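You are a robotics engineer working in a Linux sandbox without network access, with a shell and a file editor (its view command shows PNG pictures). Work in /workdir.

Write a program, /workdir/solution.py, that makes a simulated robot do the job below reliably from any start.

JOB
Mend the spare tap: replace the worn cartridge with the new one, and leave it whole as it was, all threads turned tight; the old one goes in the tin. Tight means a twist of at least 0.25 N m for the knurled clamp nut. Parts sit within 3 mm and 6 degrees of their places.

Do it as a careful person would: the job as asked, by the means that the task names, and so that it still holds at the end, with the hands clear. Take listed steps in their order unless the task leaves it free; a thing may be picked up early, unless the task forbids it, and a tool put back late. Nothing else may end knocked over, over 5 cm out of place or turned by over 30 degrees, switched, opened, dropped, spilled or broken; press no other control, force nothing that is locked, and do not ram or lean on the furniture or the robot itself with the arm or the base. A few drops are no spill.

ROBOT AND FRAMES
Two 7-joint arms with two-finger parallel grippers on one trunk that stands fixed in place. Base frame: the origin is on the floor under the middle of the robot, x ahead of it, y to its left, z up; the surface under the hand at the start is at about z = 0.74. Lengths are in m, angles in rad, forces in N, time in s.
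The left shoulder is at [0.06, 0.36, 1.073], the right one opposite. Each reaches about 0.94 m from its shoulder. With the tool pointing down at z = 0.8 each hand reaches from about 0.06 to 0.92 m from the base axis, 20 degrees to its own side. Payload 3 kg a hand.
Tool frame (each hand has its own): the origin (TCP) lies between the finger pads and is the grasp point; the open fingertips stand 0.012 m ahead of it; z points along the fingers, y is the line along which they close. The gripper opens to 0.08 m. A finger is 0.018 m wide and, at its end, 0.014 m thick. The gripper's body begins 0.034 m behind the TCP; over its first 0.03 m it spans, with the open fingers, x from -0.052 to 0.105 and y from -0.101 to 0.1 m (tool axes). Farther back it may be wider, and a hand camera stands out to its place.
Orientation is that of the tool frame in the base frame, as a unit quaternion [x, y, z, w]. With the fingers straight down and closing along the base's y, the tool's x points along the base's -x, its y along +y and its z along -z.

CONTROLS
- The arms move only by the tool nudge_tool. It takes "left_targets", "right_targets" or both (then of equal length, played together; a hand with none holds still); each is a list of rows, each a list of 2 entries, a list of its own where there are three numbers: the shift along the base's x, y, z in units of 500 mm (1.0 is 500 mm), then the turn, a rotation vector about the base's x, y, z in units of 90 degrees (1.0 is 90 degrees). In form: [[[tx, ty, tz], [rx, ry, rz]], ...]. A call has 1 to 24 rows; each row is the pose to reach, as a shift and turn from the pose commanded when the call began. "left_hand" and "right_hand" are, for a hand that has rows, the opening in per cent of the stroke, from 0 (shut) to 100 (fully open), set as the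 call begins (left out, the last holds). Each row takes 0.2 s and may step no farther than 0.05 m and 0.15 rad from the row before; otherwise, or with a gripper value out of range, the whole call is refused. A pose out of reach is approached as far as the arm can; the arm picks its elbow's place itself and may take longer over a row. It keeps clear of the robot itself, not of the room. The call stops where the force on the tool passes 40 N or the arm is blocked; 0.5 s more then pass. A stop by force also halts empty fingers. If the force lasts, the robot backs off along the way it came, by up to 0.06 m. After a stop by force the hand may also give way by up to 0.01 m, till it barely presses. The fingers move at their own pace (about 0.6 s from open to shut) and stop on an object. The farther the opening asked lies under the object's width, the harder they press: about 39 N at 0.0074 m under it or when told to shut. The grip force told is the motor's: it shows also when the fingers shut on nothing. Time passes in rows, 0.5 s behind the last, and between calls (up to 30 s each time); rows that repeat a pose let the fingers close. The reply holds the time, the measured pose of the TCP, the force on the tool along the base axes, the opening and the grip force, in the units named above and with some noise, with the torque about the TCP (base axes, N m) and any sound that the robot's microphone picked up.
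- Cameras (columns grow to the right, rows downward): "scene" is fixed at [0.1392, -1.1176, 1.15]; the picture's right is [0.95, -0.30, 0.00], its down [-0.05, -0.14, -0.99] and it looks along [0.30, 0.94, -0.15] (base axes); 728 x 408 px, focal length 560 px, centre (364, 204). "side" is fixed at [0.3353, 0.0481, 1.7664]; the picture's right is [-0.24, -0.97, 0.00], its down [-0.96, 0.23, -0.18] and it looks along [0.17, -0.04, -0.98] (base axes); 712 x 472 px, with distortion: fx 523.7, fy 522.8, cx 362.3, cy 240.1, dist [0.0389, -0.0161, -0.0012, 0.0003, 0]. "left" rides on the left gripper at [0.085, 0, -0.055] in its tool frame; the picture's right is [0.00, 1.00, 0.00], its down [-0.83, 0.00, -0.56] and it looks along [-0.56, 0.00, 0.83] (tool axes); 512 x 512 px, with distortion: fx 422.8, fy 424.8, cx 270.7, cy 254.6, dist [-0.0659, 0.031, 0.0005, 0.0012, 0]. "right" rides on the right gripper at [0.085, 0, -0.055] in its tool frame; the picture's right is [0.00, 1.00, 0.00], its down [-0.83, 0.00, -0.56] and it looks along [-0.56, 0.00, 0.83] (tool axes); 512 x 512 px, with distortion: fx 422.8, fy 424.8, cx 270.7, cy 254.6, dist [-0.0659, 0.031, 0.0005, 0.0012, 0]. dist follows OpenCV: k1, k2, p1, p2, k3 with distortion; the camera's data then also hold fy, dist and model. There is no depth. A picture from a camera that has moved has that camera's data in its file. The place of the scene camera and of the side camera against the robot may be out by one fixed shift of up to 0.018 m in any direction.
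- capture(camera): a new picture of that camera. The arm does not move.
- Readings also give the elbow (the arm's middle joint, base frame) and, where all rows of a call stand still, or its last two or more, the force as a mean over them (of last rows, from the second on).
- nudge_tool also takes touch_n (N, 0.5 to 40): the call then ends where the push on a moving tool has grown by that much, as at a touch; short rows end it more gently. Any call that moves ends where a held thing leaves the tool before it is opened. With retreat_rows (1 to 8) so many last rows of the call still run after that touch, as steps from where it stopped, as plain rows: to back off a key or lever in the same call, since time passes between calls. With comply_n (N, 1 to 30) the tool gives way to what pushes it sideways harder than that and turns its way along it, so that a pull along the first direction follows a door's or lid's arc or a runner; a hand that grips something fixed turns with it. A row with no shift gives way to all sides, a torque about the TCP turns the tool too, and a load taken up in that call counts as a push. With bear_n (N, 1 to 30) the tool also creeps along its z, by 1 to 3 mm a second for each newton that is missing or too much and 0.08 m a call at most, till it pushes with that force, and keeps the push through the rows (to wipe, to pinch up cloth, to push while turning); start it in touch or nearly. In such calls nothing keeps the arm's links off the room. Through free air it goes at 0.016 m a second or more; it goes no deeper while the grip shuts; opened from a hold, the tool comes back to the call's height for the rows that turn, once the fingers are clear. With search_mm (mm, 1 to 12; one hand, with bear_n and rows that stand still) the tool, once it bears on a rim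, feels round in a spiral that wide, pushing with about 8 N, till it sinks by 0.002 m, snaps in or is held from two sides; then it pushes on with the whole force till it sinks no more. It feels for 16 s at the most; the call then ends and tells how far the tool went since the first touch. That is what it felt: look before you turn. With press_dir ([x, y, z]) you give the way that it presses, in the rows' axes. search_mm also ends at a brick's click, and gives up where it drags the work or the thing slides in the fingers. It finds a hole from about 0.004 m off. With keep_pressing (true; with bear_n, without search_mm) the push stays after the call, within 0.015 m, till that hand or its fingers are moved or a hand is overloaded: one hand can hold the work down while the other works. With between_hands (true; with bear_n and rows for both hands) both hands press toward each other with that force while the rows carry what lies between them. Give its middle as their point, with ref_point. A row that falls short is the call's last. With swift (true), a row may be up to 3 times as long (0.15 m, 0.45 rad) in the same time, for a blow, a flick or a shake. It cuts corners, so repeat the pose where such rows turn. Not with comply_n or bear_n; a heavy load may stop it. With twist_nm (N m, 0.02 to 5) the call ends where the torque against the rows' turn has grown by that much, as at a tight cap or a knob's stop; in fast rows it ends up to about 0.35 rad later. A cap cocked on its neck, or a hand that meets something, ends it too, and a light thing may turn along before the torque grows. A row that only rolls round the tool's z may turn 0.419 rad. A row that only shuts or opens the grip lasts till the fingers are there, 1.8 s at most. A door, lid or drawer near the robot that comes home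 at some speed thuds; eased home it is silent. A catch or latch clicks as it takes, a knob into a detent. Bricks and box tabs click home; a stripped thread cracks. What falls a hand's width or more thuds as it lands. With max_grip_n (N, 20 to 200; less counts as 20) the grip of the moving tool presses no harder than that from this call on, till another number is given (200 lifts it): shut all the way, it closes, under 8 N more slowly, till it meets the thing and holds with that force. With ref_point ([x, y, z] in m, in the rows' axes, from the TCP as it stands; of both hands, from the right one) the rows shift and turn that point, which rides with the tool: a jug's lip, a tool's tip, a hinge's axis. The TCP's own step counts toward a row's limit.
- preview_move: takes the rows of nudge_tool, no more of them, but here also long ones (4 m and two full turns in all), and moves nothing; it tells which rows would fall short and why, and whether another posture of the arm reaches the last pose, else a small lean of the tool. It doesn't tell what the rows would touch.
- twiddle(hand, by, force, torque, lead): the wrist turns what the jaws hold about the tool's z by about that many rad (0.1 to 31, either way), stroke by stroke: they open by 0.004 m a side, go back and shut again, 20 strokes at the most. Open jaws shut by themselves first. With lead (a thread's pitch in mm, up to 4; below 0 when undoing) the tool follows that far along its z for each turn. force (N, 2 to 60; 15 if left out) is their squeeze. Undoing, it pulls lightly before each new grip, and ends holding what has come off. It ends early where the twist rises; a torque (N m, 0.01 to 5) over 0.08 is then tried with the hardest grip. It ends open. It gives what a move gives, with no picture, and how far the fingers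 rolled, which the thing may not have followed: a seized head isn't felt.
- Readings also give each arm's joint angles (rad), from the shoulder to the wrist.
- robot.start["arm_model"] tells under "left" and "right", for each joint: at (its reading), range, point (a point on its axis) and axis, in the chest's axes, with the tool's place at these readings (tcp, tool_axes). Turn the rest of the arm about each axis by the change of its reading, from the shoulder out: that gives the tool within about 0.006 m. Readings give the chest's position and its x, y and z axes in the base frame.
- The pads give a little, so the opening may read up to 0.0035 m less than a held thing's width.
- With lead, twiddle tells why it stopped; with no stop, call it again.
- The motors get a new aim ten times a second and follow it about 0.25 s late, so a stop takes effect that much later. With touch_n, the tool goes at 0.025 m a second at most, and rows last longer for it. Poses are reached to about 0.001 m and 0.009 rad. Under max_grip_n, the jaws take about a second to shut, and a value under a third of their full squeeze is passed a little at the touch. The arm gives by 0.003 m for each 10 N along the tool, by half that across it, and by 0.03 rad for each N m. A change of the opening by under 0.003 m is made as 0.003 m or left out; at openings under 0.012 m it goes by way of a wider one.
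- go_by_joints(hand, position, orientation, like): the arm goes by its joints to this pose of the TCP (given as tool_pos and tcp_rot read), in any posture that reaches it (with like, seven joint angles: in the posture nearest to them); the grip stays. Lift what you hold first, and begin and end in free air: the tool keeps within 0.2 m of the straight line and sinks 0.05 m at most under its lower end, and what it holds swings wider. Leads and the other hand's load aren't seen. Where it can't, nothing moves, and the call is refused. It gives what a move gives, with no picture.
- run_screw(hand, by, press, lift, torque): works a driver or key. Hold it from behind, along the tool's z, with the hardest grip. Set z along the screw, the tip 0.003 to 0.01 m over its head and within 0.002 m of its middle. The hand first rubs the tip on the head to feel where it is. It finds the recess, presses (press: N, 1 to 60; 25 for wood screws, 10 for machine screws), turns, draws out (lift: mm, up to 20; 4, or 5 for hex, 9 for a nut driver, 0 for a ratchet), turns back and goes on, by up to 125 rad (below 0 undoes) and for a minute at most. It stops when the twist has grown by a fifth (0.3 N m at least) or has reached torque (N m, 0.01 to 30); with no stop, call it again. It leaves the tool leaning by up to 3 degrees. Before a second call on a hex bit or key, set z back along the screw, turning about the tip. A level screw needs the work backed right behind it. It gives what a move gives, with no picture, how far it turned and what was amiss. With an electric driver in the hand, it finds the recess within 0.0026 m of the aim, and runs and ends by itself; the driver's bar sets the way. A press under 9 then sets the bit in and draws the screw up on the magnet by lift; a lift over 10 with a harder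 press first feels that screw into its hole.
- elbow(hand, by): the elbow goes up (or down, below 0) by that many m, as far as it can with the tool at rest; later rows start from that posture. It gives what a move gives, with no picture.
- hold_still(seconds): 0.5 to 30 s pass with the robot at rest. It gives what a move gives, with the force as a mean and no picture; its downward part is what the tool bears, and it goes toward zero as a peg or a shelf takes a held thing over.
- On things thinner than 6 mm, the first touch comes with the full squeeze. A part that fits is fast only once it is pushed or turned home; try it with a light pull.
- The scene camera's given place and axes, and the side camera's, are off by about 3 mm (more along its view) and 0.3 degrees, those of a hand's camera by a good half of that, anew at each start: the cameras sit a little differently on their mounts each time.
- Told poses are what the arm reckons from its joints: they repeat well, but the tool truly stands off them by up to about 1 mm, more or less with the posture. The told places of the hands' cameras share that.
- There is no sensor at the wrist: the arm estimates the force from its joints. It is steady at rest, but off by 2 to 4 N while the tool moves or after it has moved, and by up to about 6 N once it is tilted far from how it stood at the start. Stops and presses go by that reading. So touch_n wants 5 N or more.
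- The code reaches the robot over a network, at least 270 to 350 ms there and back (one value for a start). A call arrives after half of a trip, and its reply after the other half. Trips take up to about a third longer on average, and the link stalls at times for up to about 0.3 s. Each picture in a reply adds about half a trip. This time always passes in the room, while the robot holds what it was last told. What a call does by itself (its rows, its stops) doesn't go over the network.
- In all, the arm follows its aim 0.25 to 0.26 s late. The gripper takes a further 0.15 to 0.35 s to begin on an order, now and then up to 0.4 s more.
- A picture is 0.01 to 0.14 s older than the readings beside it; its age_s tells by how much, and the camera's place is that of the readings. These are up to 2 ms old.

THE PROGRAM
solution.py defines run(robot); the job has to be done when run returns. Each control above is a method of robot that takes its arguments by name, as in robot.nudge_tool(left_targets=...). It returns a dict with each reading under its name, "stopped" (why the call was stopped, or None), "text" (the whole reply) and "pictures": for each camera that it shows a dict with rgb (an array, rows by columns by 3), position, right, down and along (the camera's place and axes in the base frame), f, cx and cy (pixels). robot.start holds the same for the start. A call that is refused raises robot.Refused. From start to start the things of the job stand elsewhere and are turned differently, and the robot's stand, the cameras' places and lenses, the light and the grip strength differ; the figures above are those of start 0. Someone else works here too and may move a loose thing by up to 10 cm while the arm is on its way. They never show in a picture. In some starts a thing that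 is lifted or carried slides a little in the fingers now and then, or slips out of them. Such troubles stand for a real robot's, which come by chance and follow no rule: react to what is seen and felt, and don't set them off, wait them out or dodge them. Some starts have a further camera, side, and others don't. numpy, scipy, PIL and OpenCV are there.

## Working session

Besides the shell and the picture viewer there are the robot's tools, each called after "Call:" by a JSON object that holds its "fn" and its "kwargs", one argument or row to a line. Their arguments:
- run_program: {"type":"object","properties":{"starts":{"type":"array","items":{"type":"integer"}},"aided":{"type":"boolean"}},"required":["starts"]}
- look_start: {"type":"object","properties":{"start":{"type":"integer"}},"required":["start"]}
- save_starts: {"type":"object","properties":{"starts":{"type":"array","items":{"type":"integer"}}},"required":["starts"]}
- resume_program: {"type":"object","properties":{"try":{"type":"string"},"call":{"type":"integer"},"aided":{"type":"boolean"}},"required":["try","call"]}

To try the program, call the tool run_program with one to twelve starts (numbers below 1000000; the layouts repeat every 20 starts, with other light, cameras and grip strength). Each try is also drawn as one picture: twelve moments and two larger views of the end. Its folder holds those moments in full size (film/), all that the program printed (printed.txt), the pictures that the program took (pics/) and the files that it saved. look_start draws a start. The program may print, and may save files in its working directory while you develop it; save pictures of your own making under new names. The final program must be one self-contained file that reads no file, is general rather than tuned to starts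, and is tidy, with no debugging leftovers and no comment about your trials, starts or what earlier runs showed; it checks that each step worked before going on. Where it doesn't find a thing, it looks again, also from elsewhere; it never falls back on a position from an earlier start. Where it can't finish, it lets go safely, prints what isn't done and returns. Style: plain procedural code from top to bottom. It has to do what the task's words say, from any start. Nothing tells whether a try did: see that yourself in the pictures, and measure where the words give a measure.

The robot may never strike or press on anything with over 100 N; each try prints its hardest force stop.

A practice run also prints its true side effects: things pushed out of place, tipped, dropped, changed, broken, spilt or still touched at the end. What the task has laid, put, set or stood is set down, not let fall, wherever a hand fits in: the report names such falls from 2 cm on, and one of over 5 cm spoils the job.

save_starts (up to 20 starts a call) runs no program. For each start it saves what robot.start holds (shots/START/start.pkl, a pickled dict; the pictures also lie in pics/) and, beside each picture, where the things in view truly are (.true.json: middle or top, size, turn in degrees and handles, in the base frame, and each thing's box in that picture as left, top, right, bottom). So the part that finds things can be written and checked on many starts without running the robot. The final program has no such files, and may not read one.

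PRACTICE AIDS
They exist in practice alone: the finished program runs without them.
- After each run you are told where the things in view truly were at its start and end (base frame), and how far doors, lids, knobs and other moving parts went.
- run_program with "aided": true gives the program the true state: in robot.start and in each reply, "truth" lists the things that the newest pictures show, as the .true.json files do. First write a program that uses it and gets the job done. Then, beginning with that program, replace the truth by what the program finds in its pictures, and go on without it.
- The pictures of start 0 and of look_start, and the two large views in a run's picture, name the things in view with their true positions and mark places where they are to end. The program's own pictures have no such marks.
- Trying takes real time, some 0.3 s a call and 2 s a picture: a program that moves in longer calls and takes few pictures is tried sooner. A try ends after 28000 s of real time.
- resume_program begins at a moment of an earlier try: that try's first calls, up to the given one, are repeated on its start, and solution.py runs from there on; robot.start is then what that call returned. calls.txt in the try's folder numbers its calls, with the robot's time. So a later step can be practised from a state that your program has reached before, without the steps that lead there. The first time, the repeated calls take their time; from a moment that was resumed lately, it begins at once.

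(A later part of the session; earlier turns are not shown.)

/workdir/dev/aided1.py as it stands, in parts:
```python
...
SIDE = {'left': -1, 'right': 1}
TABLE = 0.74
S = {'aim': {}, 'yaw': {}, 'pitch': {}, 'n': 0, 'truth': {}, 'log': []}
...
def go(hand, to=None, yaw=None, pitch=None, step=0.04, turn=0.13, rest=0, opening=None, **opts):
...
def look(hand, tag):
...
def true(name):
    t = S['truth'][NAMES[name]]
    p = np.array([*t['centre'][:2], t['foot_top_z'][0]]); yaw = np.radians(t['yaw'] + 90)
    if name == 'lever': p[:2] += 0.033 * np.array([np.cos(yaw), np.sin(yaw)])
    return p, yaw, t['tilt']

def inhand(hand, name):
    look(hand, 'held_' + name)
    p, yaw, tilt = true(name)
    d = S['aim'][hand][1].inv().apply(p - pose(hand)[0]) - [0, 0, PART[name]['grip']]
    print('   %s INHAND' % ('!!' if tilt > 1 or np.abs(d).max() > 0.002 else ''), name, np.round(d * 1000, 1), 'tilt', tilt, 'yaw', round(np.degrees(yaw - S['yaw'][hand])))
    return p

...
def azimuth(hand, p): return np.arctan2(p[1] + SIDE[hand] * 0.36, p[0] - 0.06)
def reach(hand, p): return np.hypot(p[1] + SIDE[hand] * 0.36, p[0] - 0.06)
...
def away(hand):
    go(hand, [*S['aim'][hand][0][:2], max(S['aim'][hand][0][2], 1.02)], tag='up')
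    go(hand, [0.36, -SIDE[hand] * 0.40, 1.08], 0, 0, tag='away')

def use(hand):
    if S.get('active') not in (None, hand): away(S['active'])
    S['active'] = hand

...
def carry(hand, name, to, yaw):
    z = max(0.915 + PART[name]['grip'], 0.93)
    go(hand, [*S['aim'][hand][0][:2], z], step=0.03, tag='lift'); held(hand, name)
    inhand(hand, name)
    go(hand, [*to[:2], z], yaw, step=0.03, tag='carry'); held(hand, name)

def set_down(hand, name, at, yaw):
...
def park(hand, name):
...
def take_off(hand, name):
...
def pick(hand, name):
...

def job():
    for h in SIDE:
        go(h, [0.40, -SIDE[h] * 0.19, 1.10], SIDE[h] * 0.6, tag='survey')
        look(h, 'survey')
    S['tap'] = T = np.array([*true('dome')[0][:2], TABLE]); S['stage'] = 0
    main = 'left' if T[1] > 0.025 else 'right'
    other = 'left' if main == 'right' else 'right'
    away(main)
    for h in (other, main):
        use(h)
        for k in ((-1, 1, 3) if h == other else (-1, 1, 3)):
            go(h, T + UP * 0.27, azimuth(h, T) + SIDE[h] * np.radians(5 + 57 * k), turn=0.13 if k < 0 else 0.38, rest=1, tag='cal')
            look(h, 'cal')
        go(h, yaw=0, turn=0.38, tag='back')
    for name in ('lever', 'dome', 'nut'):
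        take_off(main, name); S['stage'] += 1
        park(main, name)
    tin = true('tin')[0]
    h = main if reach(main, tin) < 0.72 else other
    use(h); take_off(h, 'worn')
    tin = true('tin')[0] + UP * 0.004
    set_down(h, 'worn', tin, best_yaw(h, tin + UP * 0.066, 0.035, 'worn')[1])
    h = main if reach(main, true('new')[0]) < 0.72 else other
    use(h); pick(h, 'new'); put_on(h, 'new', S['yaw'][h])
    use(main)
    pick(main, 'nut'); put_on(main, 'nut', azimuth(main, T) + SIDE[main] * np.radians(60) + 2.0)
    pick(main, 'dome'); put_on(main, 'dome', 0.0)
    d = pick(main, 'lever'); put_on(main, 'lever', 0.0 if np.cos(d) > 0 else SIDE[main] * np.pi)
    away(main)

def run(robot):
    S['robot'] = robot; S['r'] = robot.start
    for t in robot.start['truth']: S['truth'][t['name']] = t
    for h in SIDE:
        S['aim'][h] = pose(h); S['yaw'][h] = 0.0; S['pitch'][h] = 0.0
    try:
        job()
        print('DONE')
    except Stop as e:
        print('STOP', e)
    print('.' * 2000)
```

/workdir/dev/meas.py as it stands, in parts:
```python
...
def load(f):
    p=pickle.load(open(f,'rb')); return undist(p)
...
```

```bash
cd /workdir
python3 - <<'E'
s=open('dev/aided1.py').read()
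a=s.index('def job():'); b=s.index('def run(robot):')
job='''def scene():
    r = S['robot'].capture(camera='scene')
    for t in r['truth']: S['truth'][t['name']] = t

def views(h, name):
    p = true(name)[0]
    for k in (0, 1):
        go(h, [*S['aim'][h][0][:2], 0.96], tag='up')
        go(h, [*p[:2], 0.96], azimuth(h, p) + SIDE[h] * np.radians(100 * k - 20), opening=0.08, tag='view')
        look(h, 'fallen_' + name)

def job():
    S['tap'] = T = np.array([*true('dome')[0][:2], TABLE]); S['stage'] = 0
    main = 'left' if T[1] > 0.025 else 'right'
    other = 'left' if main == 'right' else 'right'
    away(other); use(main)
    go(main, [0.40, -SIDE[main] * 0.19, 1.10], SIDE[main] * 0.6, tag='survey'); look(main, 'survey')
    bad = set()
    for name in ('lever', 'dome', 'nut'):
        try:
            take_off(main, name); S['stage'] += 1
            park(main, name)
        except Stop as e:
            scene(); views(main, name)
    for i in range(4):
        for name in ('new', 'nut', 'dome', 'lever'):
            scene()
            p, yaw, tilt = true(name)
            if 8 < tilt < 172 or reach(main, p) > 0.73 or p[2] > 0.745 or p[2] < 0.7 or np.linalg.norm(p[:2] - T[:2]) < 0.085: continue
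            try:
                pick(main, name)
                y = S['yaw'][main]
                carry(main, name, T, y)
                inhand(main, name)
                set_down(main, name, p, y)
                print('   !! OK', name)
            except Stop as e:
                scene(); views(main, name)

'''
open('solution.py','w').write(s[:a]+job+s[b:])
E
```

```text
(no output)
```

Call:
{"fn": "run_program", "kwargs": {
  "starts": [5,6,9,10,11,12],
  "aided": true
}}

```text
start 5: the program ran to its end; ended at 416 s after 308 calls; force stops 4, the hardest at 40 N; side effects: none; picture: runs/017_start5/film.png
truly, at the start (base frame, m): new cartridge middle [0.347, -0.05, 0.776], turned 147.0 degrees; dome cover middle [0.533, 0.0, 0.842], turned -90.0 degrees; spare tap lever middle [0.5, 0.0, 0.876], turned -90.0 degrees; scrap tray top [0.534, 0.119, 0.744], turned -168.0 degrees; swivel spout middle [0.48, 0.282, 0.825], turned -90.0 degrees; filter housing middle [0.623, 0.29, 0.798], turned -90.0 degrees; filter housing middle [0.623, 0.38, 0.798], turned -90.0 degrees; spout holder middle [0.498, 0.282, 0.751], turned -90.0 degrees; tin middle [0.534, 0.119, 0.753], turned -168.0 degrees; filter housing middle [0.623, 0.47, 0.798], turned -90.0 degrees; centring ring middle [0.383, 0.294, 0.746], turned -90.0 degrees; leaflet middle [0.772, -0.006, 0.873], turned -86.0 degrees; centring ring middle [0.383, 0.372, 0.746], turned -90.0 degrees; filter base middle [0.503, 0.51, 0.763], turned -90.0 degrees
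truly, at the end (base frame, m): new cartridge middle [0.347, -0.051, 0.776], turned 148.0 degrees; knurled clamp nut middle [0.533, 0.0, 0.844], turned -28.0 degrees; dome cover middle [0.456, -0.092, 0.769], turned -85.0 degrees; spare tap lever middle [0.42, -0.1, 0.753], turned -74.0 degrees; worn cartridge middle [0.533, 0.0, 0.841], turned -98.0 degrees; scrap tray top [0.534, 0.119, 0.744], turned -168.0 degrees; tin middle [0.534, 0.119, 0.753], turned -168.0 degrees; swivel spout middle [0.48, 0.282, 0.825], turned -90.0 degrees; centring ring middle [0.383, 0.372, 0.746], turned -90.0 degrees; leaflet middle [0.772, -0.006, 0.873], turned -86.0 degrees; centring ring middle [0.383, 0.45, 0.746], turned -90.0 degrees; centring ring middle [0.383, 0.294, 0.746], turned -90.0 degrees; housing seal middle [0.383, 0.551, 0.743], turned -90.0 degrees; filter base middle [0.503, 0.51, 0.763], turned -90.0 degrees; filter housing middle [0.623, 0.38, 0.798], turned -90.0 degrees; spout holder middle [0.498, 0.282, 0.751], turned -90.0 degrees
truly, parts that move: brown pizza box lid flap turns from 90 (shut) to 0 (open) degrees: 0 at the start, 0 to 0 on the way, 0 at the end; brown pizza box left lid wing turns from 90 (shut) to 0 (open) degrees: 0 at the start, 0 to 0 on the way, 0 at the end
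!! MOVED dome cover [0.456, -0.09, 0.938] -84.0 -> [0.456, -0.089, 0.769] -84.0 26
   !! INHAND lever [ 2.4 -0.   4.9] tilt 0 yaw -1
open r t=413.3 [ 0.454  -0.0903  0.76  ] err [0.4 0.1 0.1] [ 0.1  0.1 16.8] F [-1.6, 1.8, -1.0] Tz -0.02 w 0.0575 g 0.1 j7 0.953
   !! stops so far: 4, the hardest at 40 N
leave r t=415.4 [ 0.4532 -0.0902  0.9295] err [-0.4  0.2 -0.5] [ 0.1 -0.  16.8] F [-0.9, 1.1, -0.4] Tz 0.0 w 0.0575 g 0.0 j7 0.396
   !! stops so far: 4, the hardest at 40 N
   !! OK lever
DONE
.............................................................................................................................................................................................................................................................................................................................................................................................................................................................................................................................................................................................................................................................................................................................................................................................................................................................................................................................................................................................................................................................................................................................................................................................................................................................................................................................................................................................................................................................................................................................................................................................................................................................................................................................................................................................................................................................................................................................................................................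...................................................................................................

start 6: the program ran to its end; ended at 488 s after 374 calls; force stops 1, the hardest at 40 N; side effects: none; picture: runs/017_start6/film.png
truly, at the start (base frame, m): new cartridge middle [0.631, -0.012, 0.776], turned -133.0 degrees; dome cover middle [0.533, -0.1, 0.842], turned -90.0 degrees; spare tap lever middle [0.5, -0.1, 0.876], turned -90.0 degrees; scrap tray top [0.598, -0.235, 0.744], turned -90.0 degrees; swivel spout middle [0.48, 0.182, 0.825], turned -90.0 degrees; tin middle [0.598, -0.235, 0.753], turned -90.0 degrees; brown pizza box lid flap middle [0.685, -0.431, 0.741], turned to 0.0 degrees (shut 90.0, open 0.0); brown pizza box left lid wing middle [0.579, -0.54, 0.741], turned to 0.0 degrees (shut 90.0, open 0.0); centring ring middle [0.383, 0.194, 0.746], turned -90.0 degrees; spout holder middle [0.498, 0.182, 0.751], turned -90.0 degrees; filter housing middle [0.623, 0.19, 0.798], turned -90.0 degrees; brown pizza box lid middle [0.685, -0.543, 0.741], turned to 0.0 degrees (shut 90.0, open 0.0); centring ring middle [0.383, 0.272, 0.746], turned -90.0 degrees; filter housing middle [0.623, 0.28, 0.798], turned -90.0 degrees; brown pizza box right lid wing middle [0.792, -0.54, 0.741], turned to 0.0 degrees (shut 90.0, open 0.0)
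truly, at the end (base frame, m): new cartridge middle [0.57, -0.006, 0.758], turned -93.0 degrees; knurled clamp nut middle [0.462, -0.199, 0.753], turned 155.0 degrees; dome cover middle [0.455, 0.016, 0.759], turned -107.0 degrees; spare tap lever middle [0.399, -0.103, 0.753], turned -71.0 degrees; worn cartridge middle [0.533, -0.1, 0.841], turned -90.0 degrees; scrap tray top [0.598, -0.235, 0.744], turned -90.0 degrees; tin middle [0.598, -0.235, 0.753], turned -90.0 degrees; swivel spout middle [0.48, 0.182, 0.825], turned -90.0 degrees; spout holder middle [0.498, 0.182, 0.751], turned -90.0 degrees; centring ring middle [0.383, 0.35, 0.746], turned -90.0 degrees; housing seal middle [0.383, 0.451, 0.743], turned -90.0 degrees; centring ring middle [0.383, 0.194, 0.746], turned -90.0 degrees; filter base middle [0.503, 0.41, 0.763], turned -90.0 degrees; centring ring middle [0.383, 0.272, 0.746], turned -90.0 degrees; filter housing middle [0.623, 0.19, 0.798], turned -90.0 degrees; housing seal middle [0.383, 0.538, 0.743], turned -90.0 degrees
truly, parts that move: brown pizza box lid flap turns from 90 (shut) to 0 (open) degrees: 0 at the start, 0 to 0 on the way, 0 at the end; brown pizza box left lid wing turns from 90 (shut) to 0 (open) degrees: 0 at the start, 0 to 0 on the way, 0 at the end; brown pizza box lid turns from 90 (shut) to 0 (open) degrees: 0 at the start, 0 to 0 on the way, 0 at the end; brown pizza box right lid wing turns from 90 (shut) to 0 (open) degrees: 0 at the start, 0 to 0 on the way, 0 at the end
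6, 1.5, 0.5] Tz 0.05 w 0.0357 g 38.4 j7 0.969
   !! stops so far: 1, the hardest at 40 N
    INHAND lever [0.7 0.7 0.7] tilt 0 yaw 0
open r t=485.7 [ 0.4311 -0.0928  0.7557] err [-0.1  0.5  0. ] [ 0.1  0.1 19. ] F [0.6, 1.2, 0.9] Tz 0.05 w 0.0578 g 0.0 j7 0.969
   !! stops so far: 1, the hardest at 40 N
leave r t=487.9 [ 0.4307 -0.0935  0.9302] err [-0.5 -0.2  0.2] [-0.1  0.1 19. ] F [1.0, -0.2, 0.7] Tz 0.07 w 0.0578 g 0.0 j7 0.112
   !! stops so far: 1, the hardest at 40 N
   !! OK lever
DONE
.............................................................................................................................................................................................................................................................................................................................................................................................................................................................................................................................................................................................................................................................................................................................................................................................................................................................................................................................................................................................................................................................................................................................................................................................................................................................................................................................................................................................................................................................................................................................................................................................................................................................................................................................................................................................................................................................................................................................................................................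...................................................................................................

start 9: the program ran to its end; ended at 524 s after 394 calls; force stops 7, the hardest at 40 N; side effects: none; picture: runs/017_start9/film.png
truly, at the start (base frame, m): new cartridge middle [0.508, 0.205, 0.776], turned 115.0 degrees; dome cover middle [0.483, 0.05, 0.842], turned -90.0 degrees; spare tap lever middle [0.45, 0.05, 0.876], turned -90.0 degrees; scrap tray top [0.548, -0.085, 0.744], turned -90.0 degrees; swivel spout middle [0.431, 0.332, 0.825], turned -90.0 degrees; tin middle [0.548, -0.085, 0.753], turned -90.0 degrees; filter housing middle [0.573, 0.34, 0.798], turned -90.0 degrees; filter housing middle [0.573, 0.43, 0.798], turned -90.0 degrees; brown pizza box lid flap middle [0.635, -0.281, 0.741], turned to 0.0 degrees (shut 90.0, open 0.0); filter housing middle [0.573, 0.52, 0.798], turned -90.0 degrees; brown pizza box left lid wing middle [0.528, -0.39, 0.741], turned to 0.0 degrees (shut 90.0, open 0.0); brown pizza box lid middle [0.635, -0.393, 0.741], turned to 0.0 degrees (shut 90.0, open 0.0); spout holder middle [0.448, 0.332, 0.751], turned -90.0 degrees; leaflet middle [0.776, 0.058, 0.873], turned -97.0 degrees; centring ring middle [0.333, 0.344, 0.746], turned -90.0 degrees; centring ring middle [0.333, 0.422, 0.746], turned -90.0 degrees
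truly, at the end (base frame, m): 
truly, parts that move: brown pizza box lid flap turns from 90 (shut) to 0 (open) degrees: 0 at the start, 0 to 0 on the way, 0 at the end; brown pizza box left lid wing turns from 90 (shut) to 0 (open) degrees: 0 at the start, 0 to 0 on the way, 0 at the end; brown pizza box lid turns from 90 (shut) to 0 (open) degrees: 0 at the start, 0 to 0 on the way, 0 at the end; brown pizza box left back ear turns from 90 (shut) to 0 (open) degrees: 0 at the start, 0 to 0 on the way, 0 at the end; brown pizza box left side turns from 90 (shut) to 0 (open) degrees: 0 at the start, 0 to 0 on the way, 0 at the end; brown pizza box back wall turns from 90 (shut) to 0 (open) degrees: -0 at the start, -0 to -0 on the way, -0 at the end
0556 0.9601] err [-0.3 -0.3  0.1] [  0.1   0.  -24.2] F [-0.4, -0.6, 0.7] Tz -0.03 w 0.08 g 0.2 j7 0.124
   !! stops so far: 7, the hardest at 40 N
up l t=520.1 [0.3724 0.0557 0.9602] err [-0.3 -0.2  0.2] [  0.1   0.  -24.2] F [-0.4, -0.5, 0.7] Tz -0.03 w 0.08 g 0.3 j7 0.124
   !! stops so far: 7, the hardest at 40 N
view l t=523.7 [0.3725 0.0556 0.9603] err [-0.2 -0.3  0.3] [  -0.1    0.1 -124.3] F [-0.6, 0.7, 0.5] Tz 0.08 w 0.08 g 0.0 j7 -1.534
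   !! stops so far: 7, the hardest at 40 N
DONE
................................................................................................................................................................................................................................................................................................................................................................................................................................................................................................................................................................................................................................................................................................................................................................................................................................................................................................................................................................................................................................................................................................................................................................................................................................................................................................................................................................................................................................................................................................................................................................................................................................................................................................................................................................................................................................................................................................................................................................................................................................................................................

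start 10: the program ran to its end; ended at 474 s after 339 calls; force stops 0; side effects: st lever was dropped, not set down; picture: runs/017_start10/film.png
truly, at the start (base frame, m): new cartridge middle [0.495, 0.173, 0.776], turned 71.0 degrees; dome cover middle [0.483, 0.0, 0.842], turned -90.0 degrees; spare tap lever middle [0.45, 0.0, 0.876], turned -90.0 degrees; scrap tray top [0.548, -0.135, 0.744], turned -90.0 degrees; swivel spout middle [0.43, 0.282, 0.825], turned -90.0 degrees; filter housing middle [0.573, 0.29, 0.798], turned -90.0 degrees; filter housing middle [0.573, 0.38, 0.798], turned -90.0 degrees; spout holder middle [0.448, 0.282, 0.751], turned -90.0 degrees; filter housing middle [0.573, 0.47, 0.798], turned -90.0 degrees; brown pizza box lid flap middle [0.635, -0.331, 0.741], turned to 0.0 degrees (shut 90.0, open 0.0); centring ring middle [0.333, 0.294, 0.746], turned -90.0 degrees; tin middle [0.548, -0.135, 0.753], turned -90.0 degrees; centring ring middle [0.333, 0.372, 0.746], turned -90.0 degrees; brown pizza box left lid wing middle [0.529, -0.44, 0.741], turned to 0.0 degrees (shut 90.0, open 0.0); brown pizza box lid middle [0.635, -0.443, 0.741], turned to 0.0 degrees (shut 90.0, open 0.0)
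truly, at the end (base frame, m): new cartridge middle [0.497, 0.173, 0.776], turned 76.0 degrees; knurled clamp nut middle [0.483, 0.0, 0.844], turned -22.0 degrees; dome cover middle [0.356, -0.194, 0.758], turned 92.0 degrees; spare tap lever middle [0.325, -0.027, 0.753], turned 154.0 degrees; worn cartridge middle [0.483, 0.0, 0.841], turned -90.0 degrees; scrap tray top [0.548, -0.135, 0.744], turned -90.0 degrees; swivel spout middle [0.43, 0.282, 0.825], turned -90.0 degrees; tin middle [0.548, -0.135, 0.753], turned -90.0 degrees; centring ring middle [0.333, 0.372, 0.746], turned -90.0 degrees; centring ring middle [0.333, 0.45, 0.746], turned -90.0 degrees; filter housing middle [0.573, 0.38, 0.798], turned -90.0 degrees; centring ring middle [0.333, 0.294, 0.746], turned -90.0 degrees; filter housing middle [0.573, 0.47, 0.798], turned -90.0 degrees; filter base middle [0.453, 0.51, 0.763], turned -90.0 degrees; filter housing middle [0.573, 0.29, 0.798], turned -90.0 degrees; spout holder middle [0.448, 0.282, 0.751], turned -90.0 degrees
truly, parts that move: brown pizza box lid flap turns from 90 (shut) to 0 (open) degrees: 0 at the start, 0 to 0 on the way, 0 at the end; brown pizza box left lid wing turns from 90 (shut) to 0 (open) degrees: 0 at the start, 0 to 0 on the way, 0 at the end; brown pizza box lid turns from 90 (shut) to 0 (open) degrees: 0 at the start, 0 to 0 on the way, 0 at the end
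 [ 0.312  -0.0509  0.9601] err [-0.3 -0.7  0.1] [-0.1 -0.2 30.4] F [-0.5, -1.5, 0.9] Tz -0.06 w 0.0799 g 0.0 j7 0.307
   !! heard: thud
   !! MOVED spare tap lever [0.323, -0.018, 0.753] 161.0 -> [0.325, -0.027, 0.753] 154.0 180
up r t=469.2 [ 0.312  -0.0508  0.9602] err [-0.3 -0.6  0.2] [-0.1 -0.2 30.6] F [-0.7, -1.5, 1.1] Tz -0.06 w 0.0799 g 0.0 j7 0.302
view r t=472.8 [ 0.3122 -0.0507  0.9602] err [-0.1 -0.5  0.2] [  0.   -0.1 131. ] F [0.9, -2.1, 0.1] Tz -0.06 w 0.0799 g 0.1 j7 -1.372
DONE
.............................................................................................................................................................................................................................................................................................................................................................................................................................................................................................................................................................................................................................................................................................................................................................................................................................................................................................................................................................................................................................................................................................................................................................................................................................................................................................................................................................................................................................................................................................................................................................................................................................................................................................................................................................................................................................................................................................................................................................................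...................................................................................................

start 11: the program ran to its end; ended at 593 s after 440 calls; force stops 0; side effects: none; picture: runs/017_start11/film.png
truly, at the start (base frame, m): new cartridge middle [0.423, 0.196, 0.776], turned 10.0 degrees; dome cover middle [0.483, 0.1, 0.842], turned -90.0 degrees; spare tap lever middle [0.45, 0.1, 0.876], turned -90.0 degrees; scrap tray top [0.548, -0.035, 0.744], turned -90.0 degrees; swivel spout middle [0.43, 0.382, 0.825], turned -90.0 degrees; filter housing middle [0.573, 0.39, 0.798], turned -90.0 degrees; tin middle [0.548, -0.035, 0.753], turned -90.0 degrees; filter housing middle [0.573, 0.48, 0.798], turned -90.0 degrees; brown pizza box lid flap middle [0.635, -0.231, 0.741], turned to 0.0 degrees (shut 90.0, open 0.0); spout holder middle [0.448, 0.382, 0.751], turned -90.0 degrees; brown pizza box left lid wing middle [0.528, -0.34, 0.741], turned to 0.0 degrees (shut 90.0, open 0.0); brown pizza box lid middle [0.635, -0.343, 0.741], turned to 0.0 degrees (shut 90.0, open 0.0); filter housing middle [0.573, 0.57, 0.798], turned -90.0 degrees; centring ring middle [0.333, 0.394, 0.746], turned -90.0 degrees; leaflet middle [0.789, 0.134, 0.873], turned -102.0 degrees; brown pizza box right lid wing middle [0.742, -0.34, 0.741], turned to 0.0 degrees (shut 90.0, open 0.0)
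truly, at the end (base frame, m): new cartridge middle [0.42, 0.197, 0.776], turned 13.0 degrees; knurled clamp nut middle [0.424, -0.053, 0.753], turned -37.0 degrees; dome cover middle [0.327, 0.159, 0.759], turned -93.0 degrees; spare tap lever middle [0.351, 0.039, 0.753], turned -80.0 degrees; worn cartridge middle [0.483, 0.1, 0.841], turned -90.0 degrees; scrap tray top [0.548, -0.035, 0.744], turned -90.0 degrees; tin middle [0.548, -0.035, 0.753], turned -90.0 degrees; swivel spout middle [0.43, 0.382, 0.825], turned -90.0 degrees; brown pizza box left back ear middle [0.519, -0.46, 0.741], turned to 0.0 degrees (shut 90.0, open 0.0); brown pizza box left lid wing middle [0.528, -0.34, 0.741], turned to 0.0 degrees (shut 90.0, open 0.0); spout holder middle [0.448, 0.382, 0.751], turned -90.0 degrees; centring ring middle [0.333, 0.394, 0.746], turned -90.0 degrees; filter housing middle [0.573, 0.39, 0.798], turned -90.0 degrees; brown pizza box left side middle [0.519, -0.581, 0.741], turned to 0.0 degrees (shut 90.0, open 0.0); brown pizza box lid flap middle [0.635, -0.231, 0.741], turned to 0.0 degrees (shut 90.0, open 0.0); leaflet middle [0.789, 0.134, 0.873], turned -102.0 degrees
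truly, parts that move: brown pizza box lid flap turns from 90 (shut) to 0 (open) degrees: 0 at the start, 0 to 0 on the way, 0 at the end; brown pizza box left lid wing turns from 90 (shut) to 0 (open) degrees: 0 at the start, 0 to 0 on the way, 0 at the end; brown pizza box lid turns from 90 (shut) to 0 (open) degrees: 0 at the start, 0 to 0 on the way, 0 at the end; brown pizza box right lid wing turns from 90 (shut) to 0 (open) degrees: 0 at the start, 0 to 0 on the way, 0 at the end; brown pizza box left back ear turns from 90 (shut) to 0 (open) degrees: 0 at the start, 0 to 0 on the way, 0 at the end; brown pizza box left side turns from 90 (shut) to 0 (open) degrees: 0 at the start, 0 to 0 on the way, 0 at the end; brown pizza box back wall turns from 90 (shut) to 0 (open) degrees: -0 at the start, -0 to -0 on the way, -0 at the end
.2, -2.6] Tz -0.09 w 0.0357 g 29.7 j7 1.59
set l t=588.2 [0.3837 0.0451 0.7544] err [ 0.2 -0.6  0. ] [ 0.   0.  10.1] F [-1.9, 1.0, -0.5] Tz -0.17 w 0.0357 g 30.4 j7 1.627
    INHAND lever [ 0.3 -0.3 -0.6] tilt 0 yaw 0
open l t=589.9 [0.3838 0.0451 0.7544] err [ 0.3 -0.6  0. ] [ 0.   0.  10.1] F [-1.8, 0.9, -0.9] Tz -0.17 w 0.0578 g 0.0 j7 1.628
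leave l t=591.9 [0.3836 0.0448 0.9298] err [ 0.1 -0.9 -0.2] [-0.1  0.  10. ] F [-1.7, -0.2, -3.1] Tz -0.01 w 0.0578 g 0.0 j7 0.742
   !! OK lever
DONE
................................................................................................................................................................................................................................................................................................................................................................................................................................................................................................................................................................................................................................................................................................................................................................................................................................................................................................................................................................................................................................................................................................................................................................................................................................................................................................................................................................................................................................................................................................................................................................................................................................................................................................................................................................................................................................................................................................................................................................................................................................................................................

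start 12: the program ran to its end; ended at 608 s after 441 calls; force stops 0; side effects: none; picture: runs/017_start12/film.png
truly, at the start (base frame, m): new cartridge middle [0.554, 0.099, 0.776], turned -168.0 degrees; dome cover middle [0.583, 0.0, 0.842], turned -90.0 degrees; spare tap lever middle [0.55, 0.0, 0.876], turned -90.0 degrees; scrap tray top [0.648, -0.135, 0.744], turned -90.0 degrees; swivel spout middle [0.53, 0.282, 0.825], turned -90.0 degrees; filter housing middle [0.673, 0.29, 0.798], turned -90.0 degrees; tin middle [0.648, -0.135, 0.753], turned -90.0 degrees; brown pizza box left lid wing middle [0.629, -0.44, 0.741], turned to 0.0 degrees (shut 90.0, open 0.0); brown pizza box lid flap middle [0.735, -0.331, 0.741], turned to 0.0 degrees (shut 90.0, open 0.0); filter housing middle [0.673, 0.38, 0.798], turned -90.0 degrees; spout holder middle [0.548, 0.282, 0.751], turned -90.0 degrees; brown pizza box lid middle [0.735, -0.443, 0.741], turned to 0.0 degrees (shut 90.0, open 0.0); leaflet middle [0.867, 0.059, 0.873], turned -85.0 degrees; centring ring middle [0.433, 0.294, 0.746], turned -90.0 degrees; filter housing middle [0.673, 0.47, 0.798], turned -90.0 degrees
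truly, at the end (base frame, m): 
truly, parts that move: brown pizza box left lid wing turns from 90 (shut) to 0 (open) degrees: 0 at the start, 0 to 0 on the way, 0 at the end; brown pizza box lid flap turns from 90 (shut) to 0 (open) degrees: 0 at the start, 0 to 0 on the way, 0 at the end; brown pizza box lid turns from 90 (shut) to 0 (open) degrees: 0 at the start, 0 to 0 on the way, 0 at the end; brown pizza box right lid wing turns from 90 (shut) to 0 (open) degrees: 0 at the start, 0 to 0 on the way, 0 at the end
2, -1.7, -0.2] Tz -0.05 w 0.0355 g 31.0 j7 0.763
set r t=603.0 [ 0.4731 -0.0099  0.7555] err [0.2 0.2 0. ] [-0.1 -0.1  5. ] F [-1.2, -0.4, 1.5] Tz 0.0 w 0.0355 g 31.3 j7 0.77
    INHAND lever [ 0.2 -0.2  0.5] tilt 0 yaw 0
open r t=605.0 [ 0.4731 -0.0098  0.7555] err [0.2 0.3 0. ] [-0.1 -0.1  5. ] F [-0.6, 0.0, 1.0] Tz 0.0 w 0.0577 g 0.1 j7 0.77
leave r t=606.9 [ 0.4729 -0.0101  0.9297] err [ 0.   0.  -0.3] [-0.1 -0.1  5. ] F [0.8, -1.3, 0.1] Tz -0.13 w 0.0577 g 0.1 j7 0.663
   !! OK lever
DONE
............................................................................................................................................................................................................................................................................................................................................................................................................................................................................................................................................................................................................................................................................................................................................................................................................................................................................................................................................................................................................................................................................................................................................................................................................................................................................................................................................................................................................................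....................................................................................................................................................................................................................................................................................................................................................................................................................................................................................................................................................................................................................................................
```

```bash
cd /workdir && for d in $(ls -d runs/017*); do echo == $d; grep -E -B1 "(!! INHAND|LOST|MOVED|thud|left the|STOP|DONE|force|!! OK|^\[\{)" $d/printed.txt | grep -v "^--" | awk '/!! OK/{printf "%s ", $3; next} /^(leave|set|onto)/{next} /left the/{print prev; print substr($0,1,60)} /!! INHAND|MOVED|^\[\{|STOP|DONE/{print substr($0,1,190)} {prev=substr($0,1,50)}' ; done
```

```text
== runs/017_start10
   !! INHAND lever [155.9   1.5 176.1] tilt 102 yaw 200
carry r t=17.9 [0.4755 0.0016 0.9304] err [0. 0. 0
   !! stopped in row 1 (right hand): the held thing left the
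[{'name': 'spare tap lever', 'centre': [0.311, -0.019, 0.753], 'size': [0.036, 0.102, 0.026], 'yaw': -173.0, 'tilt': 180, 'foot_top_z': [0.74, 0.766]}]
   !! MOVED spare tap lever [0.358, 0.013, 0.782] 110.0 -> [0.311, -0.019, 0.753] -173.0 180
   !! MOVED dome cover [0.374, 0.05, 0.759] -92.0 -> [0.362, -0.158, 0.763] 86.0 172
   !! MOVED dome cover [0.362, -0.158, 0.763] 86.0 -> [0.357, -0.193, 0.758] 93.0 180
draw r t=110.3 [ 0.4831 -0.0001  0.8759] err [0. 0
   !! stopped in row 5 (right hand): the held thing left the
[{'name': 'knurled clamp nut', 'centre': [0.483, 0.0, 0.844], 'size': [0.049, 0.049, 0.025], 'yaw': -22.0, 'tilt': 0, 'foot_top_z': [0.831, 0.856]}]
up r t=115.6 [0.4831 0.     0.9523] err [0. 0. 0.]
   !! stopped in row 3 (right hand): the held thing left the
new    !! INHAND dome [-0.1 -0.4  0.1] tilt 180 yaw 178
   !! INHAND dome [0.3 0.  0.6] tilt 180 yaw 178
   !! INHAND dome [ 0.4 -0.8  0.7] tilt 180 yaw 178
   !! INHAND dome [ 0.3 -0.5  0.9] tilt 180 yaw 178
   !! INHAND dome [-0.3  0.1  0.2] tilt 180 yaw 178
dome [{'name': 'spare tap lever', 'centre': [0.311, -0.019, 0.753], 'size': [0.036, 0.102, 0.026], 'yaw': -173.0, 'tilt': 180, 'foot_top_z': [0.74, 0.766]}]
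   !! MOVED spare tap lever [0.311, -0.019, 0.753] -173.0 -> [0.319, -0.017, 0.753] -180.0 180
new    !! INHAND dome [-0.1  0.2 -0. ] tilt 180 yaw 178
   !! INHAND dome [0.4 0.1 0.9] tilt 180 yaw 178
   !! INHAND dome [ 0.3  0.  -0.4] tilt 180 yaw 178
   !! INHAND dome [-0.   0.3  0.4] tilt 180 yaw 178
   !! INHAND dome [ 0.9 -0.  -0.1] tilt 180 yaw 178
dome [{'name': 'spare tap lever', 'centre': [0.319, -0.017, 0.753], 'size': [0.036, 0.102, 0.026], 'yaw': -180.0, 'tilt': 180, 'foot_top_z': [0.74, 0.766]}]
new    !! MOVED dome cover [0.356, -0.193, 0.758] 92.0 -> [0.415, -0.176, 0.758] 92.0 180
   !! INHAND dome [ 0.2 -0.5 -0. ] tilt 180 yaw 180
   !! INHAND dome [ 0.8 -1.   0.6] tilt 180 yaw 180
   !! INHAND dome [ 0.8 -0.8  0.7] tilt 180 yaw 180
   !! INHAND dome [ 0.2 -0.4  0.6] tilt 180 yaw 180
   !! INHAND dome [ 1.2 -0.5  0.1] tilt 180 yaw 180
dome    !! INHAND new [ -0.6   0.5 174.8] tilt 0 yaw 97
   !! INHAND new [-164.    58.9  174.3] tilt 0 yaw 97
   !! INHAND new [-163.4   58.9  174.8] tilt 0 yaw 97
   !! INHAND new [  0.2   0.7 174.8] tilt 0 yaw 97
   !! INHAND new [ 0.4 -0.1  4.6] tilt 0 yaw 97
new    !! INHAND dome [0.3 0.3 0.3] tilt 180 yaw 178
   !! INHAND dome [-0.1 -0.8 -0.1] tilt 180 yaw 178
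   !! INHAND dome [-0.8 -0.6 -0.4] tilt 180 yaw 178
   !! INHAND dome [-0.5  0.1 -0.7] tilt 180 yaw 178
   !! INHAND dome [-0.6 -0.  -0.7] tilt 180 yaw 178
dome [{'name': 'spare tap lever', 'centre': [0.323, -0.019, 0.753], 'size': [0.036, 0.102, 0.026], 'yaw': 161.0, 'tilt': 180, 'foot_top_z': [0.74, 0.766]}]
   !! MOVED spare tap lever [0.323, -0.018, 0.753] 161.0 -> [0.325, -0.027, 0.753] 154.0 180
DONE
== runs/017_start11
new nut    !! MOVED dome cover [0.322, 0.139, 0.759] -95.0 -> [0.326, 0.162, 0.759] -93.0 0
dome lever new nut    !! INHAND dome [ 0.9  0.  15.1] tilt 3 yaw -11
   !! INHAND dome [ 1.3 -0.9 14.9] tilt 3 yaw -11
   !! INHAND dome [ 1.1 -0.3 14.5] tilt 3 yaw -11
   !! INHAND dome [ 0.9 -0.5 14.8] tilt 3 yaw -11
   !! INHAND dome [ 0.7 -0.7 14.1] tilt 2 yaw -11
dome lever new nut dome lever    !! INHAND new [ 1.  -0.9  2.7] tilt 0 yaw 121
   !! INHAND new [ 1.  -0.9  2.7] tilt 0 yaw 121
   !! INHAND new [1.1 0.1 6.6] tilt 0 yaw 122
   !! INHAND new [ 1.4 -0.5  6.3] tilt 0 yaw 122
new nut    !! INHAND dome [ 0.  -0.1  2.6] tilt 0 yaw -11
   !! INHAND dome [0.3 0.1 4.1] tilt 0 yaw -11
   !! INHAND dome [ 0.3 -0.1  3.2] tilt 0 yaw -11
   !! INHAND dome [ 0.8 -0.4  3.5] tilt 0 yaw -11
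   !! INHAND dome [ 0.6 -0.8  3.3] tilt 0 yaw -11
dome lever DONE
== runs/017_start12
new nut    !! MOVED dome cover [0.513, -0.12, 0.759] -77.0 -> [0.515, -0.131, 0.924] -77.0 1
dome    !! MOVED dome cover [0.515, -0.131, 0.924] -77.0 -> [0.517, -0.21, 0.758] 101.0 180
lever new nut    !! INHAND dome [-0.5  0.4 -0.6] tilt 180 yaw 189
   !! INHAND dome [ 0.1  0.4 -0.2] tilt 180 yaw 189
   !! INHAND dome [-1.2 -0.5 -0.2] tilt 180 yaw 189
   !! INHAND dome [-0.5 -0.1 -0.4] tilt 180 yaw 189
   !! INHAND dome [-0.9 -0.3 -0.6] tilt 180 yaw 189
dome lever new nut    !! INHAND dome [-0.9 -0.1  0.8] tilt 180 yaw 189
   !! INHAND dome [ 0.  -0.3  0.1] tilt 180 yaw 189
   !! INHAND dome [-0.3 -0.   0.1] tilt 180 yaw 189
   !! INHAND dome [-0.3  0.2 -0.3] tilt 180 yaw 189
   !! INHAND dome [0.3 0.1 0.5] tilt 180 yaw 189
dome lever new nut    !! INHAND dome [-1.   0.2  0.2] tilt 180 yaw 189
   !! INHAND dome [-0.2  0.1  1. ] tilt 180 yaw 189
   !! INHAND dome [-0.4 -0.5 -0.2] tilt 180 yaw 189
   !! INHAND dome [-1.1  0.1 -0.2] tilt 180 yaw 189
   !! INHAND dome [-0.6 -0.4  0.1] tilt 180 yaw 189
dome    !! INHAND lever [ -0.5   0.  174.7] tilt 0 yaw 0
   !! INHAND lever [110.2  -0.  174.9] tilt 0 yaw 0
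   !! INHAND lever [110.   -0.1 174.6] tilt 0 yaw 0
   !! INHAND lever [ -0.3   0.4 175.3] tilt 0 yaw 0
lever DONE
== runs/017_start5
draw r t=107.7 [ 0.533  -0.0002  0.8781] err [0. 0
   !! stopped in row 6 (right hand): the held thing left the
[{'name': 'knurled clamp nut', 'centre': [0.533, 0.0, 0.844], 'size': [0.049, 0.049, 0.025], 'yaw': -24.0, 'tilt': 0, 'foot_top_z': [0.831, 0.856]}]
new dome lever new    !! MOVED dome cover [0.412, 0.05, 0.759] -76.0 -> [0.415, 0.039, 0.925] -76.0 4
dome    !! MOVED dome cover [0.415, 0.039, 0.925] -76.0 -> [0.454, -0.09, 0.936] -71.0 4
   !! MOVED dome cover [0.454, -0.09, 0.936] -71.0 -> [0.454, -0.091, 0.791] -71.0 4
   !! MOVED dome cover [0.454, -0.091, 0.791] -71.0 -> [0.456, -0.089, 0.769] -78.0 26
   !! MOVED dome cover [0.456, -0.089, 0.769] -78.0 -> [0.456, -0.089, 0.937] -78.0 26
   !! INHAND lever [ -1.    0.5 174.4] tilt 0 yaw -2
   !! MOVED dome cover [0.456, -0.089, 0.937] -78.0 -> [0.536, 0.002, 0.937] -78.0 26
   !! INHAND lever [104.4 -60.3 174.2] tilt 0 yaw -2
   !! INHAND lever [104.2 -59.8 174.3] tilt 0 yaw -2
   !! MOVED dome cover [0.536, 0.002, 0.937] -78.0 -> [0.457, -0.088, 0.937] -78.0 26
   !! INHAND lever [  0.2  -0.5 174.7] tilt 0 yaw -2
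   !! MOVED dome cover [0.457, -0.088, 0.937] -78.0 -> [0.457, -0.088, 0.769] -78.0 26
   !! INHAND lever [ 0.3 -0.3  6.9] tilt 0 yaw -2
lever    !! INHAND new [-0.8  0.5 -2. ] tilt 0 yaw 236
new    !! MOVED dome cover [0.457, -0.089, 0.769] -79.0 -> [0.457, -0.089, 0.938] -80.0 27
   !! INHAND lever [ -2.1  -0.1 173.9] tilt 0 yaw 0
   !! MOVED dome cover [0.457, -0.089, 0.938] -80.0 -> [0.538, 0.001, 0.939] -80.0 26
   !! INHAND lever [102.6 -62.  174.6] tilt 0 yaw 0
   !! INHAND lever [102.6 -61.9 174.3] tilt 0 yaw 0
   !! MOVED dome cover [0.538, 0.001, 0.938] -80.0 -> [0.458, -0.089, 0.938] -80.0 27
   !! INHAND lever [ -1.2   0.2 174.6] tilt 0 yaw 0
   !! MOVED dome cover [0.458, -0.089, 0.938] -80.0 -> [0.458, -0.089, 0.769] -80.0 27
   !! INHAND lever [-0.8  0.5  5.1] tilt 0 yaw 0
lever new    !! MOVED dome cover [0.456, -0.09, 0.769] -85.0 -> [0.456, -0.089, 0.938] -84.0 26
   !! INHAND lever [  1.1  -0.5 174.4] tilt 0 yaw -1
   !! MOVED dome cover [0.456, -0.089, 0.938] -84.0 -> [0.536, 0.001, 0.939] -84.0 26
   !! INHAND lever [103.8 -63.5 174.7] tilt 0 yaw -1
   !! INHAND lever [103.6 -63.3 174.7] tilt 0 yaw -1
   !! MOVED dome cover [0.535, 0.001, 0.939] -84.0 -> [0.456, -0.09, 0.938] -84.0 26
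   !! INHAND lever [  1.    0.4 173.9] tilt 0 yaw -1
   !! MOVED dome cover [0.456, -0.09, 0.938] -84.0 -> [0.456, -0.089, 0.769] -84.0 26
   !! INHAND lever [ 2.4 -0.   4.9] tilt 0 yaw -1
lever DONE
== runs/017_start6
lower r t=141.8 [ 0.6312 -0.0111  0.8856] err [0. 
   !! heard: thud | stops so far: 1, the hardest at 40 N | s
[{'name': 'new cartridge', 'centre': [0.57, -0.006, 0.758], 'size': [0.035, 0.035, 0.072], 'yaw': -93.0, 'tilt': 90, 'foot_top_z': [0.733, 0.782]}]
   !! MOVED new cartridge [0.63, -0.011, 0.951] -133.0 -> [0.57, -0.006, 0.758] -93.0 90
nut dome lift r t=223.3 [ 0.4226 -0.0992  0.8595] err [0. 0
   !! stops so far: 1, the hardest at 40 N | stopped in row 
[{'name': 'spare tap lever', 'centre': [0.401, -0.105, 0.753], 'size': [0.036, 0.102, 0.026], 'yaw': -72.0, 'tilt': 0, 'foot_top_z': [0.74, 0.766]}]
   !! MOVED spare tap lever [0.39, -0.1, 0.753] -89.0 -> [0.401, -0.105, 0.753] -72.0 0
nut dome lever nut dome lever nut dome lever DONE
== runs/017_start9
new lift l t=158.0 [0.4023 0.1596 0.8646] err [0. 0. 0
   !! stopped in row 4 (left hand): the held thing left the 
[{'name': 'knurled clamp nut', 'centre': [0.4, 0.152, 0.753], 'size': [0.049, 0.049, 0.025], 'yaw': -55.0, 'tilt': 0, 'foot_top_z': [0.74, 0.765]}]
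   !! MOVED knurled clamp nut [0.403, 0.16, 0.753] -59.0 -> [0.4, 0.152, 0.753] -55.0 0
   !! MOVED dome cover [0.383, -0.052, 0.759] -87.0 -> [0.406, 0.101, 0.778] 74.0 140
dome    !! MOVED dome cover [0.406, 0.101, 0.778] 74.0 -> [0.404, 0.097, 0.758] 46.0 180
[{'name': 'spare tap lever', 'centre': [0.341, 0.065, 0.753], 'size': [0.036, 0.102, 0.026], 'yaw': -99.0, 'tilt': 0, 'foot_top_z': [0.74, 0.766]}]
new nut    !! INHAND dome [ 0.4  0.3 13.4] tilt 179 yaw 209
   !! INHAND dome [ 0.9  0.4 13.3] tilt 179 yaw 208
   !! INHAND dome [ 0.8  0.8 13.5] tilt 179 yaw 209
   !! INHAND dome [ 0.7 -0.2 13.8] tilt 179 yaw 209
   !! INHAND dome [ 1.   0.2 13.3] tilt 180 yaw 209
dome    !! INHAND new [  0.7   0.1 174.9] tilt 0 yaw 180
   !! INHAND new [-90.  127.8 174.2] tilt 0 yaw 180
   !! INHAND new [-89.9 127.6 174.4] tilt 0 yaw 180
   !! INHAND new [  0.3  -0.2 174.3] tilt 0 yaw 180
new    !! INHAND nut [ -0.7  -0.4 175. ] tilt 0 yaw 127
   !! INHAND nut [ 91.4 -93.6 175. ] tilt 0 yaw 127
   !! INHAND nut [ 90.9 -93.5 174.8] tilt 0 yaw 127
   !! INHAND nut [ -0.2  -0.3 174.7] tilt 0 yaw 127
nut    !! INHAND dome [ 0.5  0.3 13.3] tilt 180 yaw 206
   !! INHAND dome [ 0.5 -0.  13. ] tilt 180 yaw 206
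   !! INHAND dome [ 0.1 -0.2 12.9] tilt 180 yaw 206
   !! INHAND dome [ 0.9  0.3 13.2] tilt 180 yaw 206
   !! INHAND dome [ 0.5  0.5 13.3] tilt 180 yaw 212
dome [{'name': 'spare tap lever', 'centre': [0.341, 0.065, 0.753], 'size': [0.036, 0.102, 0.026], 'yaw': -106.0, 'tilt': 0, 'foot_top_z': [0.74, 0.766]}]
   !! MOVED dome cover [0.406, 0.095, 0.759] 48.0 -> [0.407, 0.087, 0.758] 52.0 180
new nut DONE
```

```bash
cd /workdir && python3 - <<'E'
import glob,re
for d in sorted(glob.glob('runs/01[3467]_start*')):
    L=open(d+'/printed.txt').read().split('\n')
    out=[]
    for i,l in enumerate(L):
        if l.startswith('open') and re.search(r' w 0\.07[89]',l):
            j=i-1
            while j>0 and not re.match(r'(set|ease|press)',L[j]): j-=1
            m=re.search(r'w (\S+) g (\S+)',L[j])
            if not m or not 0.05<float(m[1])<0.06: continue
            k=i-1
            while 'INHAND' not in L[k]: k-=1
            ih=re.search(r'\[(.*)\] tilt (\d+) yaw (\S+)',L[k])
            stuck=any('MOVED dome' in x for x in L[i:i+6])
            if L[j].startswith('set'): out.append('%s%s/%s z%s t%s y%s'%('**' if stuck else '',m[1][3:],m[2][:2],ih[1].split()[-1],ih[2],ih[3]))
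    print(d[5:],' | '.join(out))
E
grep -n -B14 -m1 "MOVED dome cover \[0.513" runs/017_start12/printed.txt | cut -c1-150
```

```text
013_start1 564/27 z0. t0 y0
013_start2 564/28 z0.1 t0 y0
013_start3 564/27 z-0.3 t0 y0
014_start4 566/32 z-0.1 t0 y0
014_start5 563/41 z-0.1 t0 y0
014_start6 563/37 z0.1 t0 y0
014_start7 565/32 z-0.5 t0 y0
014_start8 **564/25 z-0.3 t0 y-1
014_start9 562/33 z1.2 t0 y-5
016_start1 564/27 z0.1 t0 y0
016_start3 564/28 z0.2 t0 y0
016_start4 566/31 z0. t0 y0
017_start10 **564/31 z0. t0 y0 | 564/31 z0.2 t180 y178 | 564/31 z-0.1 t180 y178 | 566/31 z0.1 t180 y180 | 564/31 z-0.7 t180 y178
017_start11 565/29 z0.4 t0 y0 | **565/30 z-0.2 t0 y0 | 552/29 z14.1 t2 y-11 | 556/30 z-0.1 t0 y-11 | 556/29 z3.3 t0 y-11
017_start12 566/31 z-0.2 t0 y0 | **562/31 z-0.4 t0 y0 | 559/30 z-0.6 t180 y189 | 559/31 z0.5 t180 y189 | 559/31 z0.1 t180 y189
017_start5 563/42 z0. t0 y0 | 563/42 z-0.4 t0 y0 | **563/41 z-0.2 t0 y0
017_start6 563/38 z0.1 t0 y0 | 563/38 z-0.2 t0 y0 | 563/37 z-0.2 t0 y0 | 563/38 z0. t0 y1 | 56/36 z0.6 t0 y-6
017_start9 566/34 z0. t0 y0 | **566/35 z-0.1 t0 y0 | 558/34 z13.3 t180 y209 | 554/32 z13.3 t180 y212
117-shut r t=199.1 [ 0.5129 -0.1197  0.7647] err [-0.1  0.3 -0.3] [-0.1 -0.1 13. ] F [-0.4, -1.7, 1.5] Tz -0.07 w 0.0562 g 30.8 j7 0.469
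118-lift r t=201.2 [ 0.5129 -0.1201  0.9394] err [-0.1 -0.1 -0.6] [-0.1  0.  13. ] F [-1.1, -1.2, -2.0] Tz -0.03 w 0.0562 g 31.0 j7 0.295
119-    INHAND dome [-0.1  0.1 -0.6] tilt 0 yaw 0
120-carry r t=203.6 [ 0.5831 -0.0002  0.9403] err [ 0.1 -0.2  0.3] [-0.2 -0.1 13. ] F [-2.3, -0.1, -0.8] Tz -0.04 w 0.0562 g 31.2 j7 0.492
121-    INHAND dome [0.1 0.2 0.3] tilt 0 yaw 0
122-lift r t=205.2 [ 0.5827 -0.0001  0.94  ] err [-0.3 -0.1 -0. ] [-0.1 -0.1 13. ] F [-1.8, 0.2, -0.8] Tz 0.0 w 0.0562 g 31.4 j7 0.492
123-    INHAND dome [-0.3  0.  -0. ] tilt 0 yaw 0
124-carry r t=207.6 [ 0.5129 -0.121   0.9396] err [-0.1 -1.  -0.4] [-0.1 -0.1 13. ] F [-0.8, -0.2, 0.1] Tz -0.08 w 0.0562 g 30.7 j7 0.293
125-    INHAND dome [-0.3  1.  -0.4] tilt 0 yaw 0
126-lower r t=210.4 [ 0.5131 -0.1204  0.7802] err [ 0.1 -0.4  0.2] [-0.1 -0.1 13. ] F [0.4, -1.0, 1.4] Tz -0.11 w 0.0562 g 31.2 j7 0.48
127-set r t=212.8 [ 0.5128 -0.1196  0.7646] err [-0.2  0.4  0. ] [-0.1 -0.1 13. ] F [-0.7, -0.8, 0.2] Tz -0.02 w 0.0562 g 31.0 j7 0.494
128-    INHAND dome [-0.1 -0.4 -0.4] tilt 0 yaw 0
129-open r t=214.6 [ 0.5128 -0.1196  0.7645] err [-0.2  0.4 -0.1] [-0.1 -0.1 13. ] F [-0.6, -0.6, 0.0] Tz -0.04 w 0.0795 g 0.1 j7 0.496
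130-leave r t=216.4 [ 0.5125 -0.1208  0.9299] err [-0.5 -0.8 -0.1] [-0.1 -0.1 13. ] F [-0.4, -0.9, 0.0] Tz -0.2 w 0.0795 g 0.1 j7 0.307
131:   !! MOVED dome cover [0.513, -0.12, 0.759] -77.0 -> [0.515, -0.131, 0.924] -77.0 1
```

```bash
cd /workdir && python3 - <<'E'
import pickle,glob,cv2,numpy as np
fs=sorted(glob.glob('runs/017_start12/v*_laid_dome.pkl'))
allf=sorted(glob.glob('runs/017_start12/v*.pkl'))
for f in fs:
    d=pickle.load(open(f,'rb')); c=[t['centre'] for t in d['truth'] if 'dome' in t['name']]
    if c and c[0][2]>0.9:
        i=allf.index(f); print(f)
        ims=[pickle.load(open(g,'rb'))['pic']['rgb'][...,::-1] for g in (allf[i-1],f)]
        cv2.imwrite('/tmp/a.png',cv2.resize(np.hstack([im[230:] for im in ims]),None,fx=1.5,fy=1.5)); break
E
```

```text
runs/017_start12/v045_laid_dome.pkl
```

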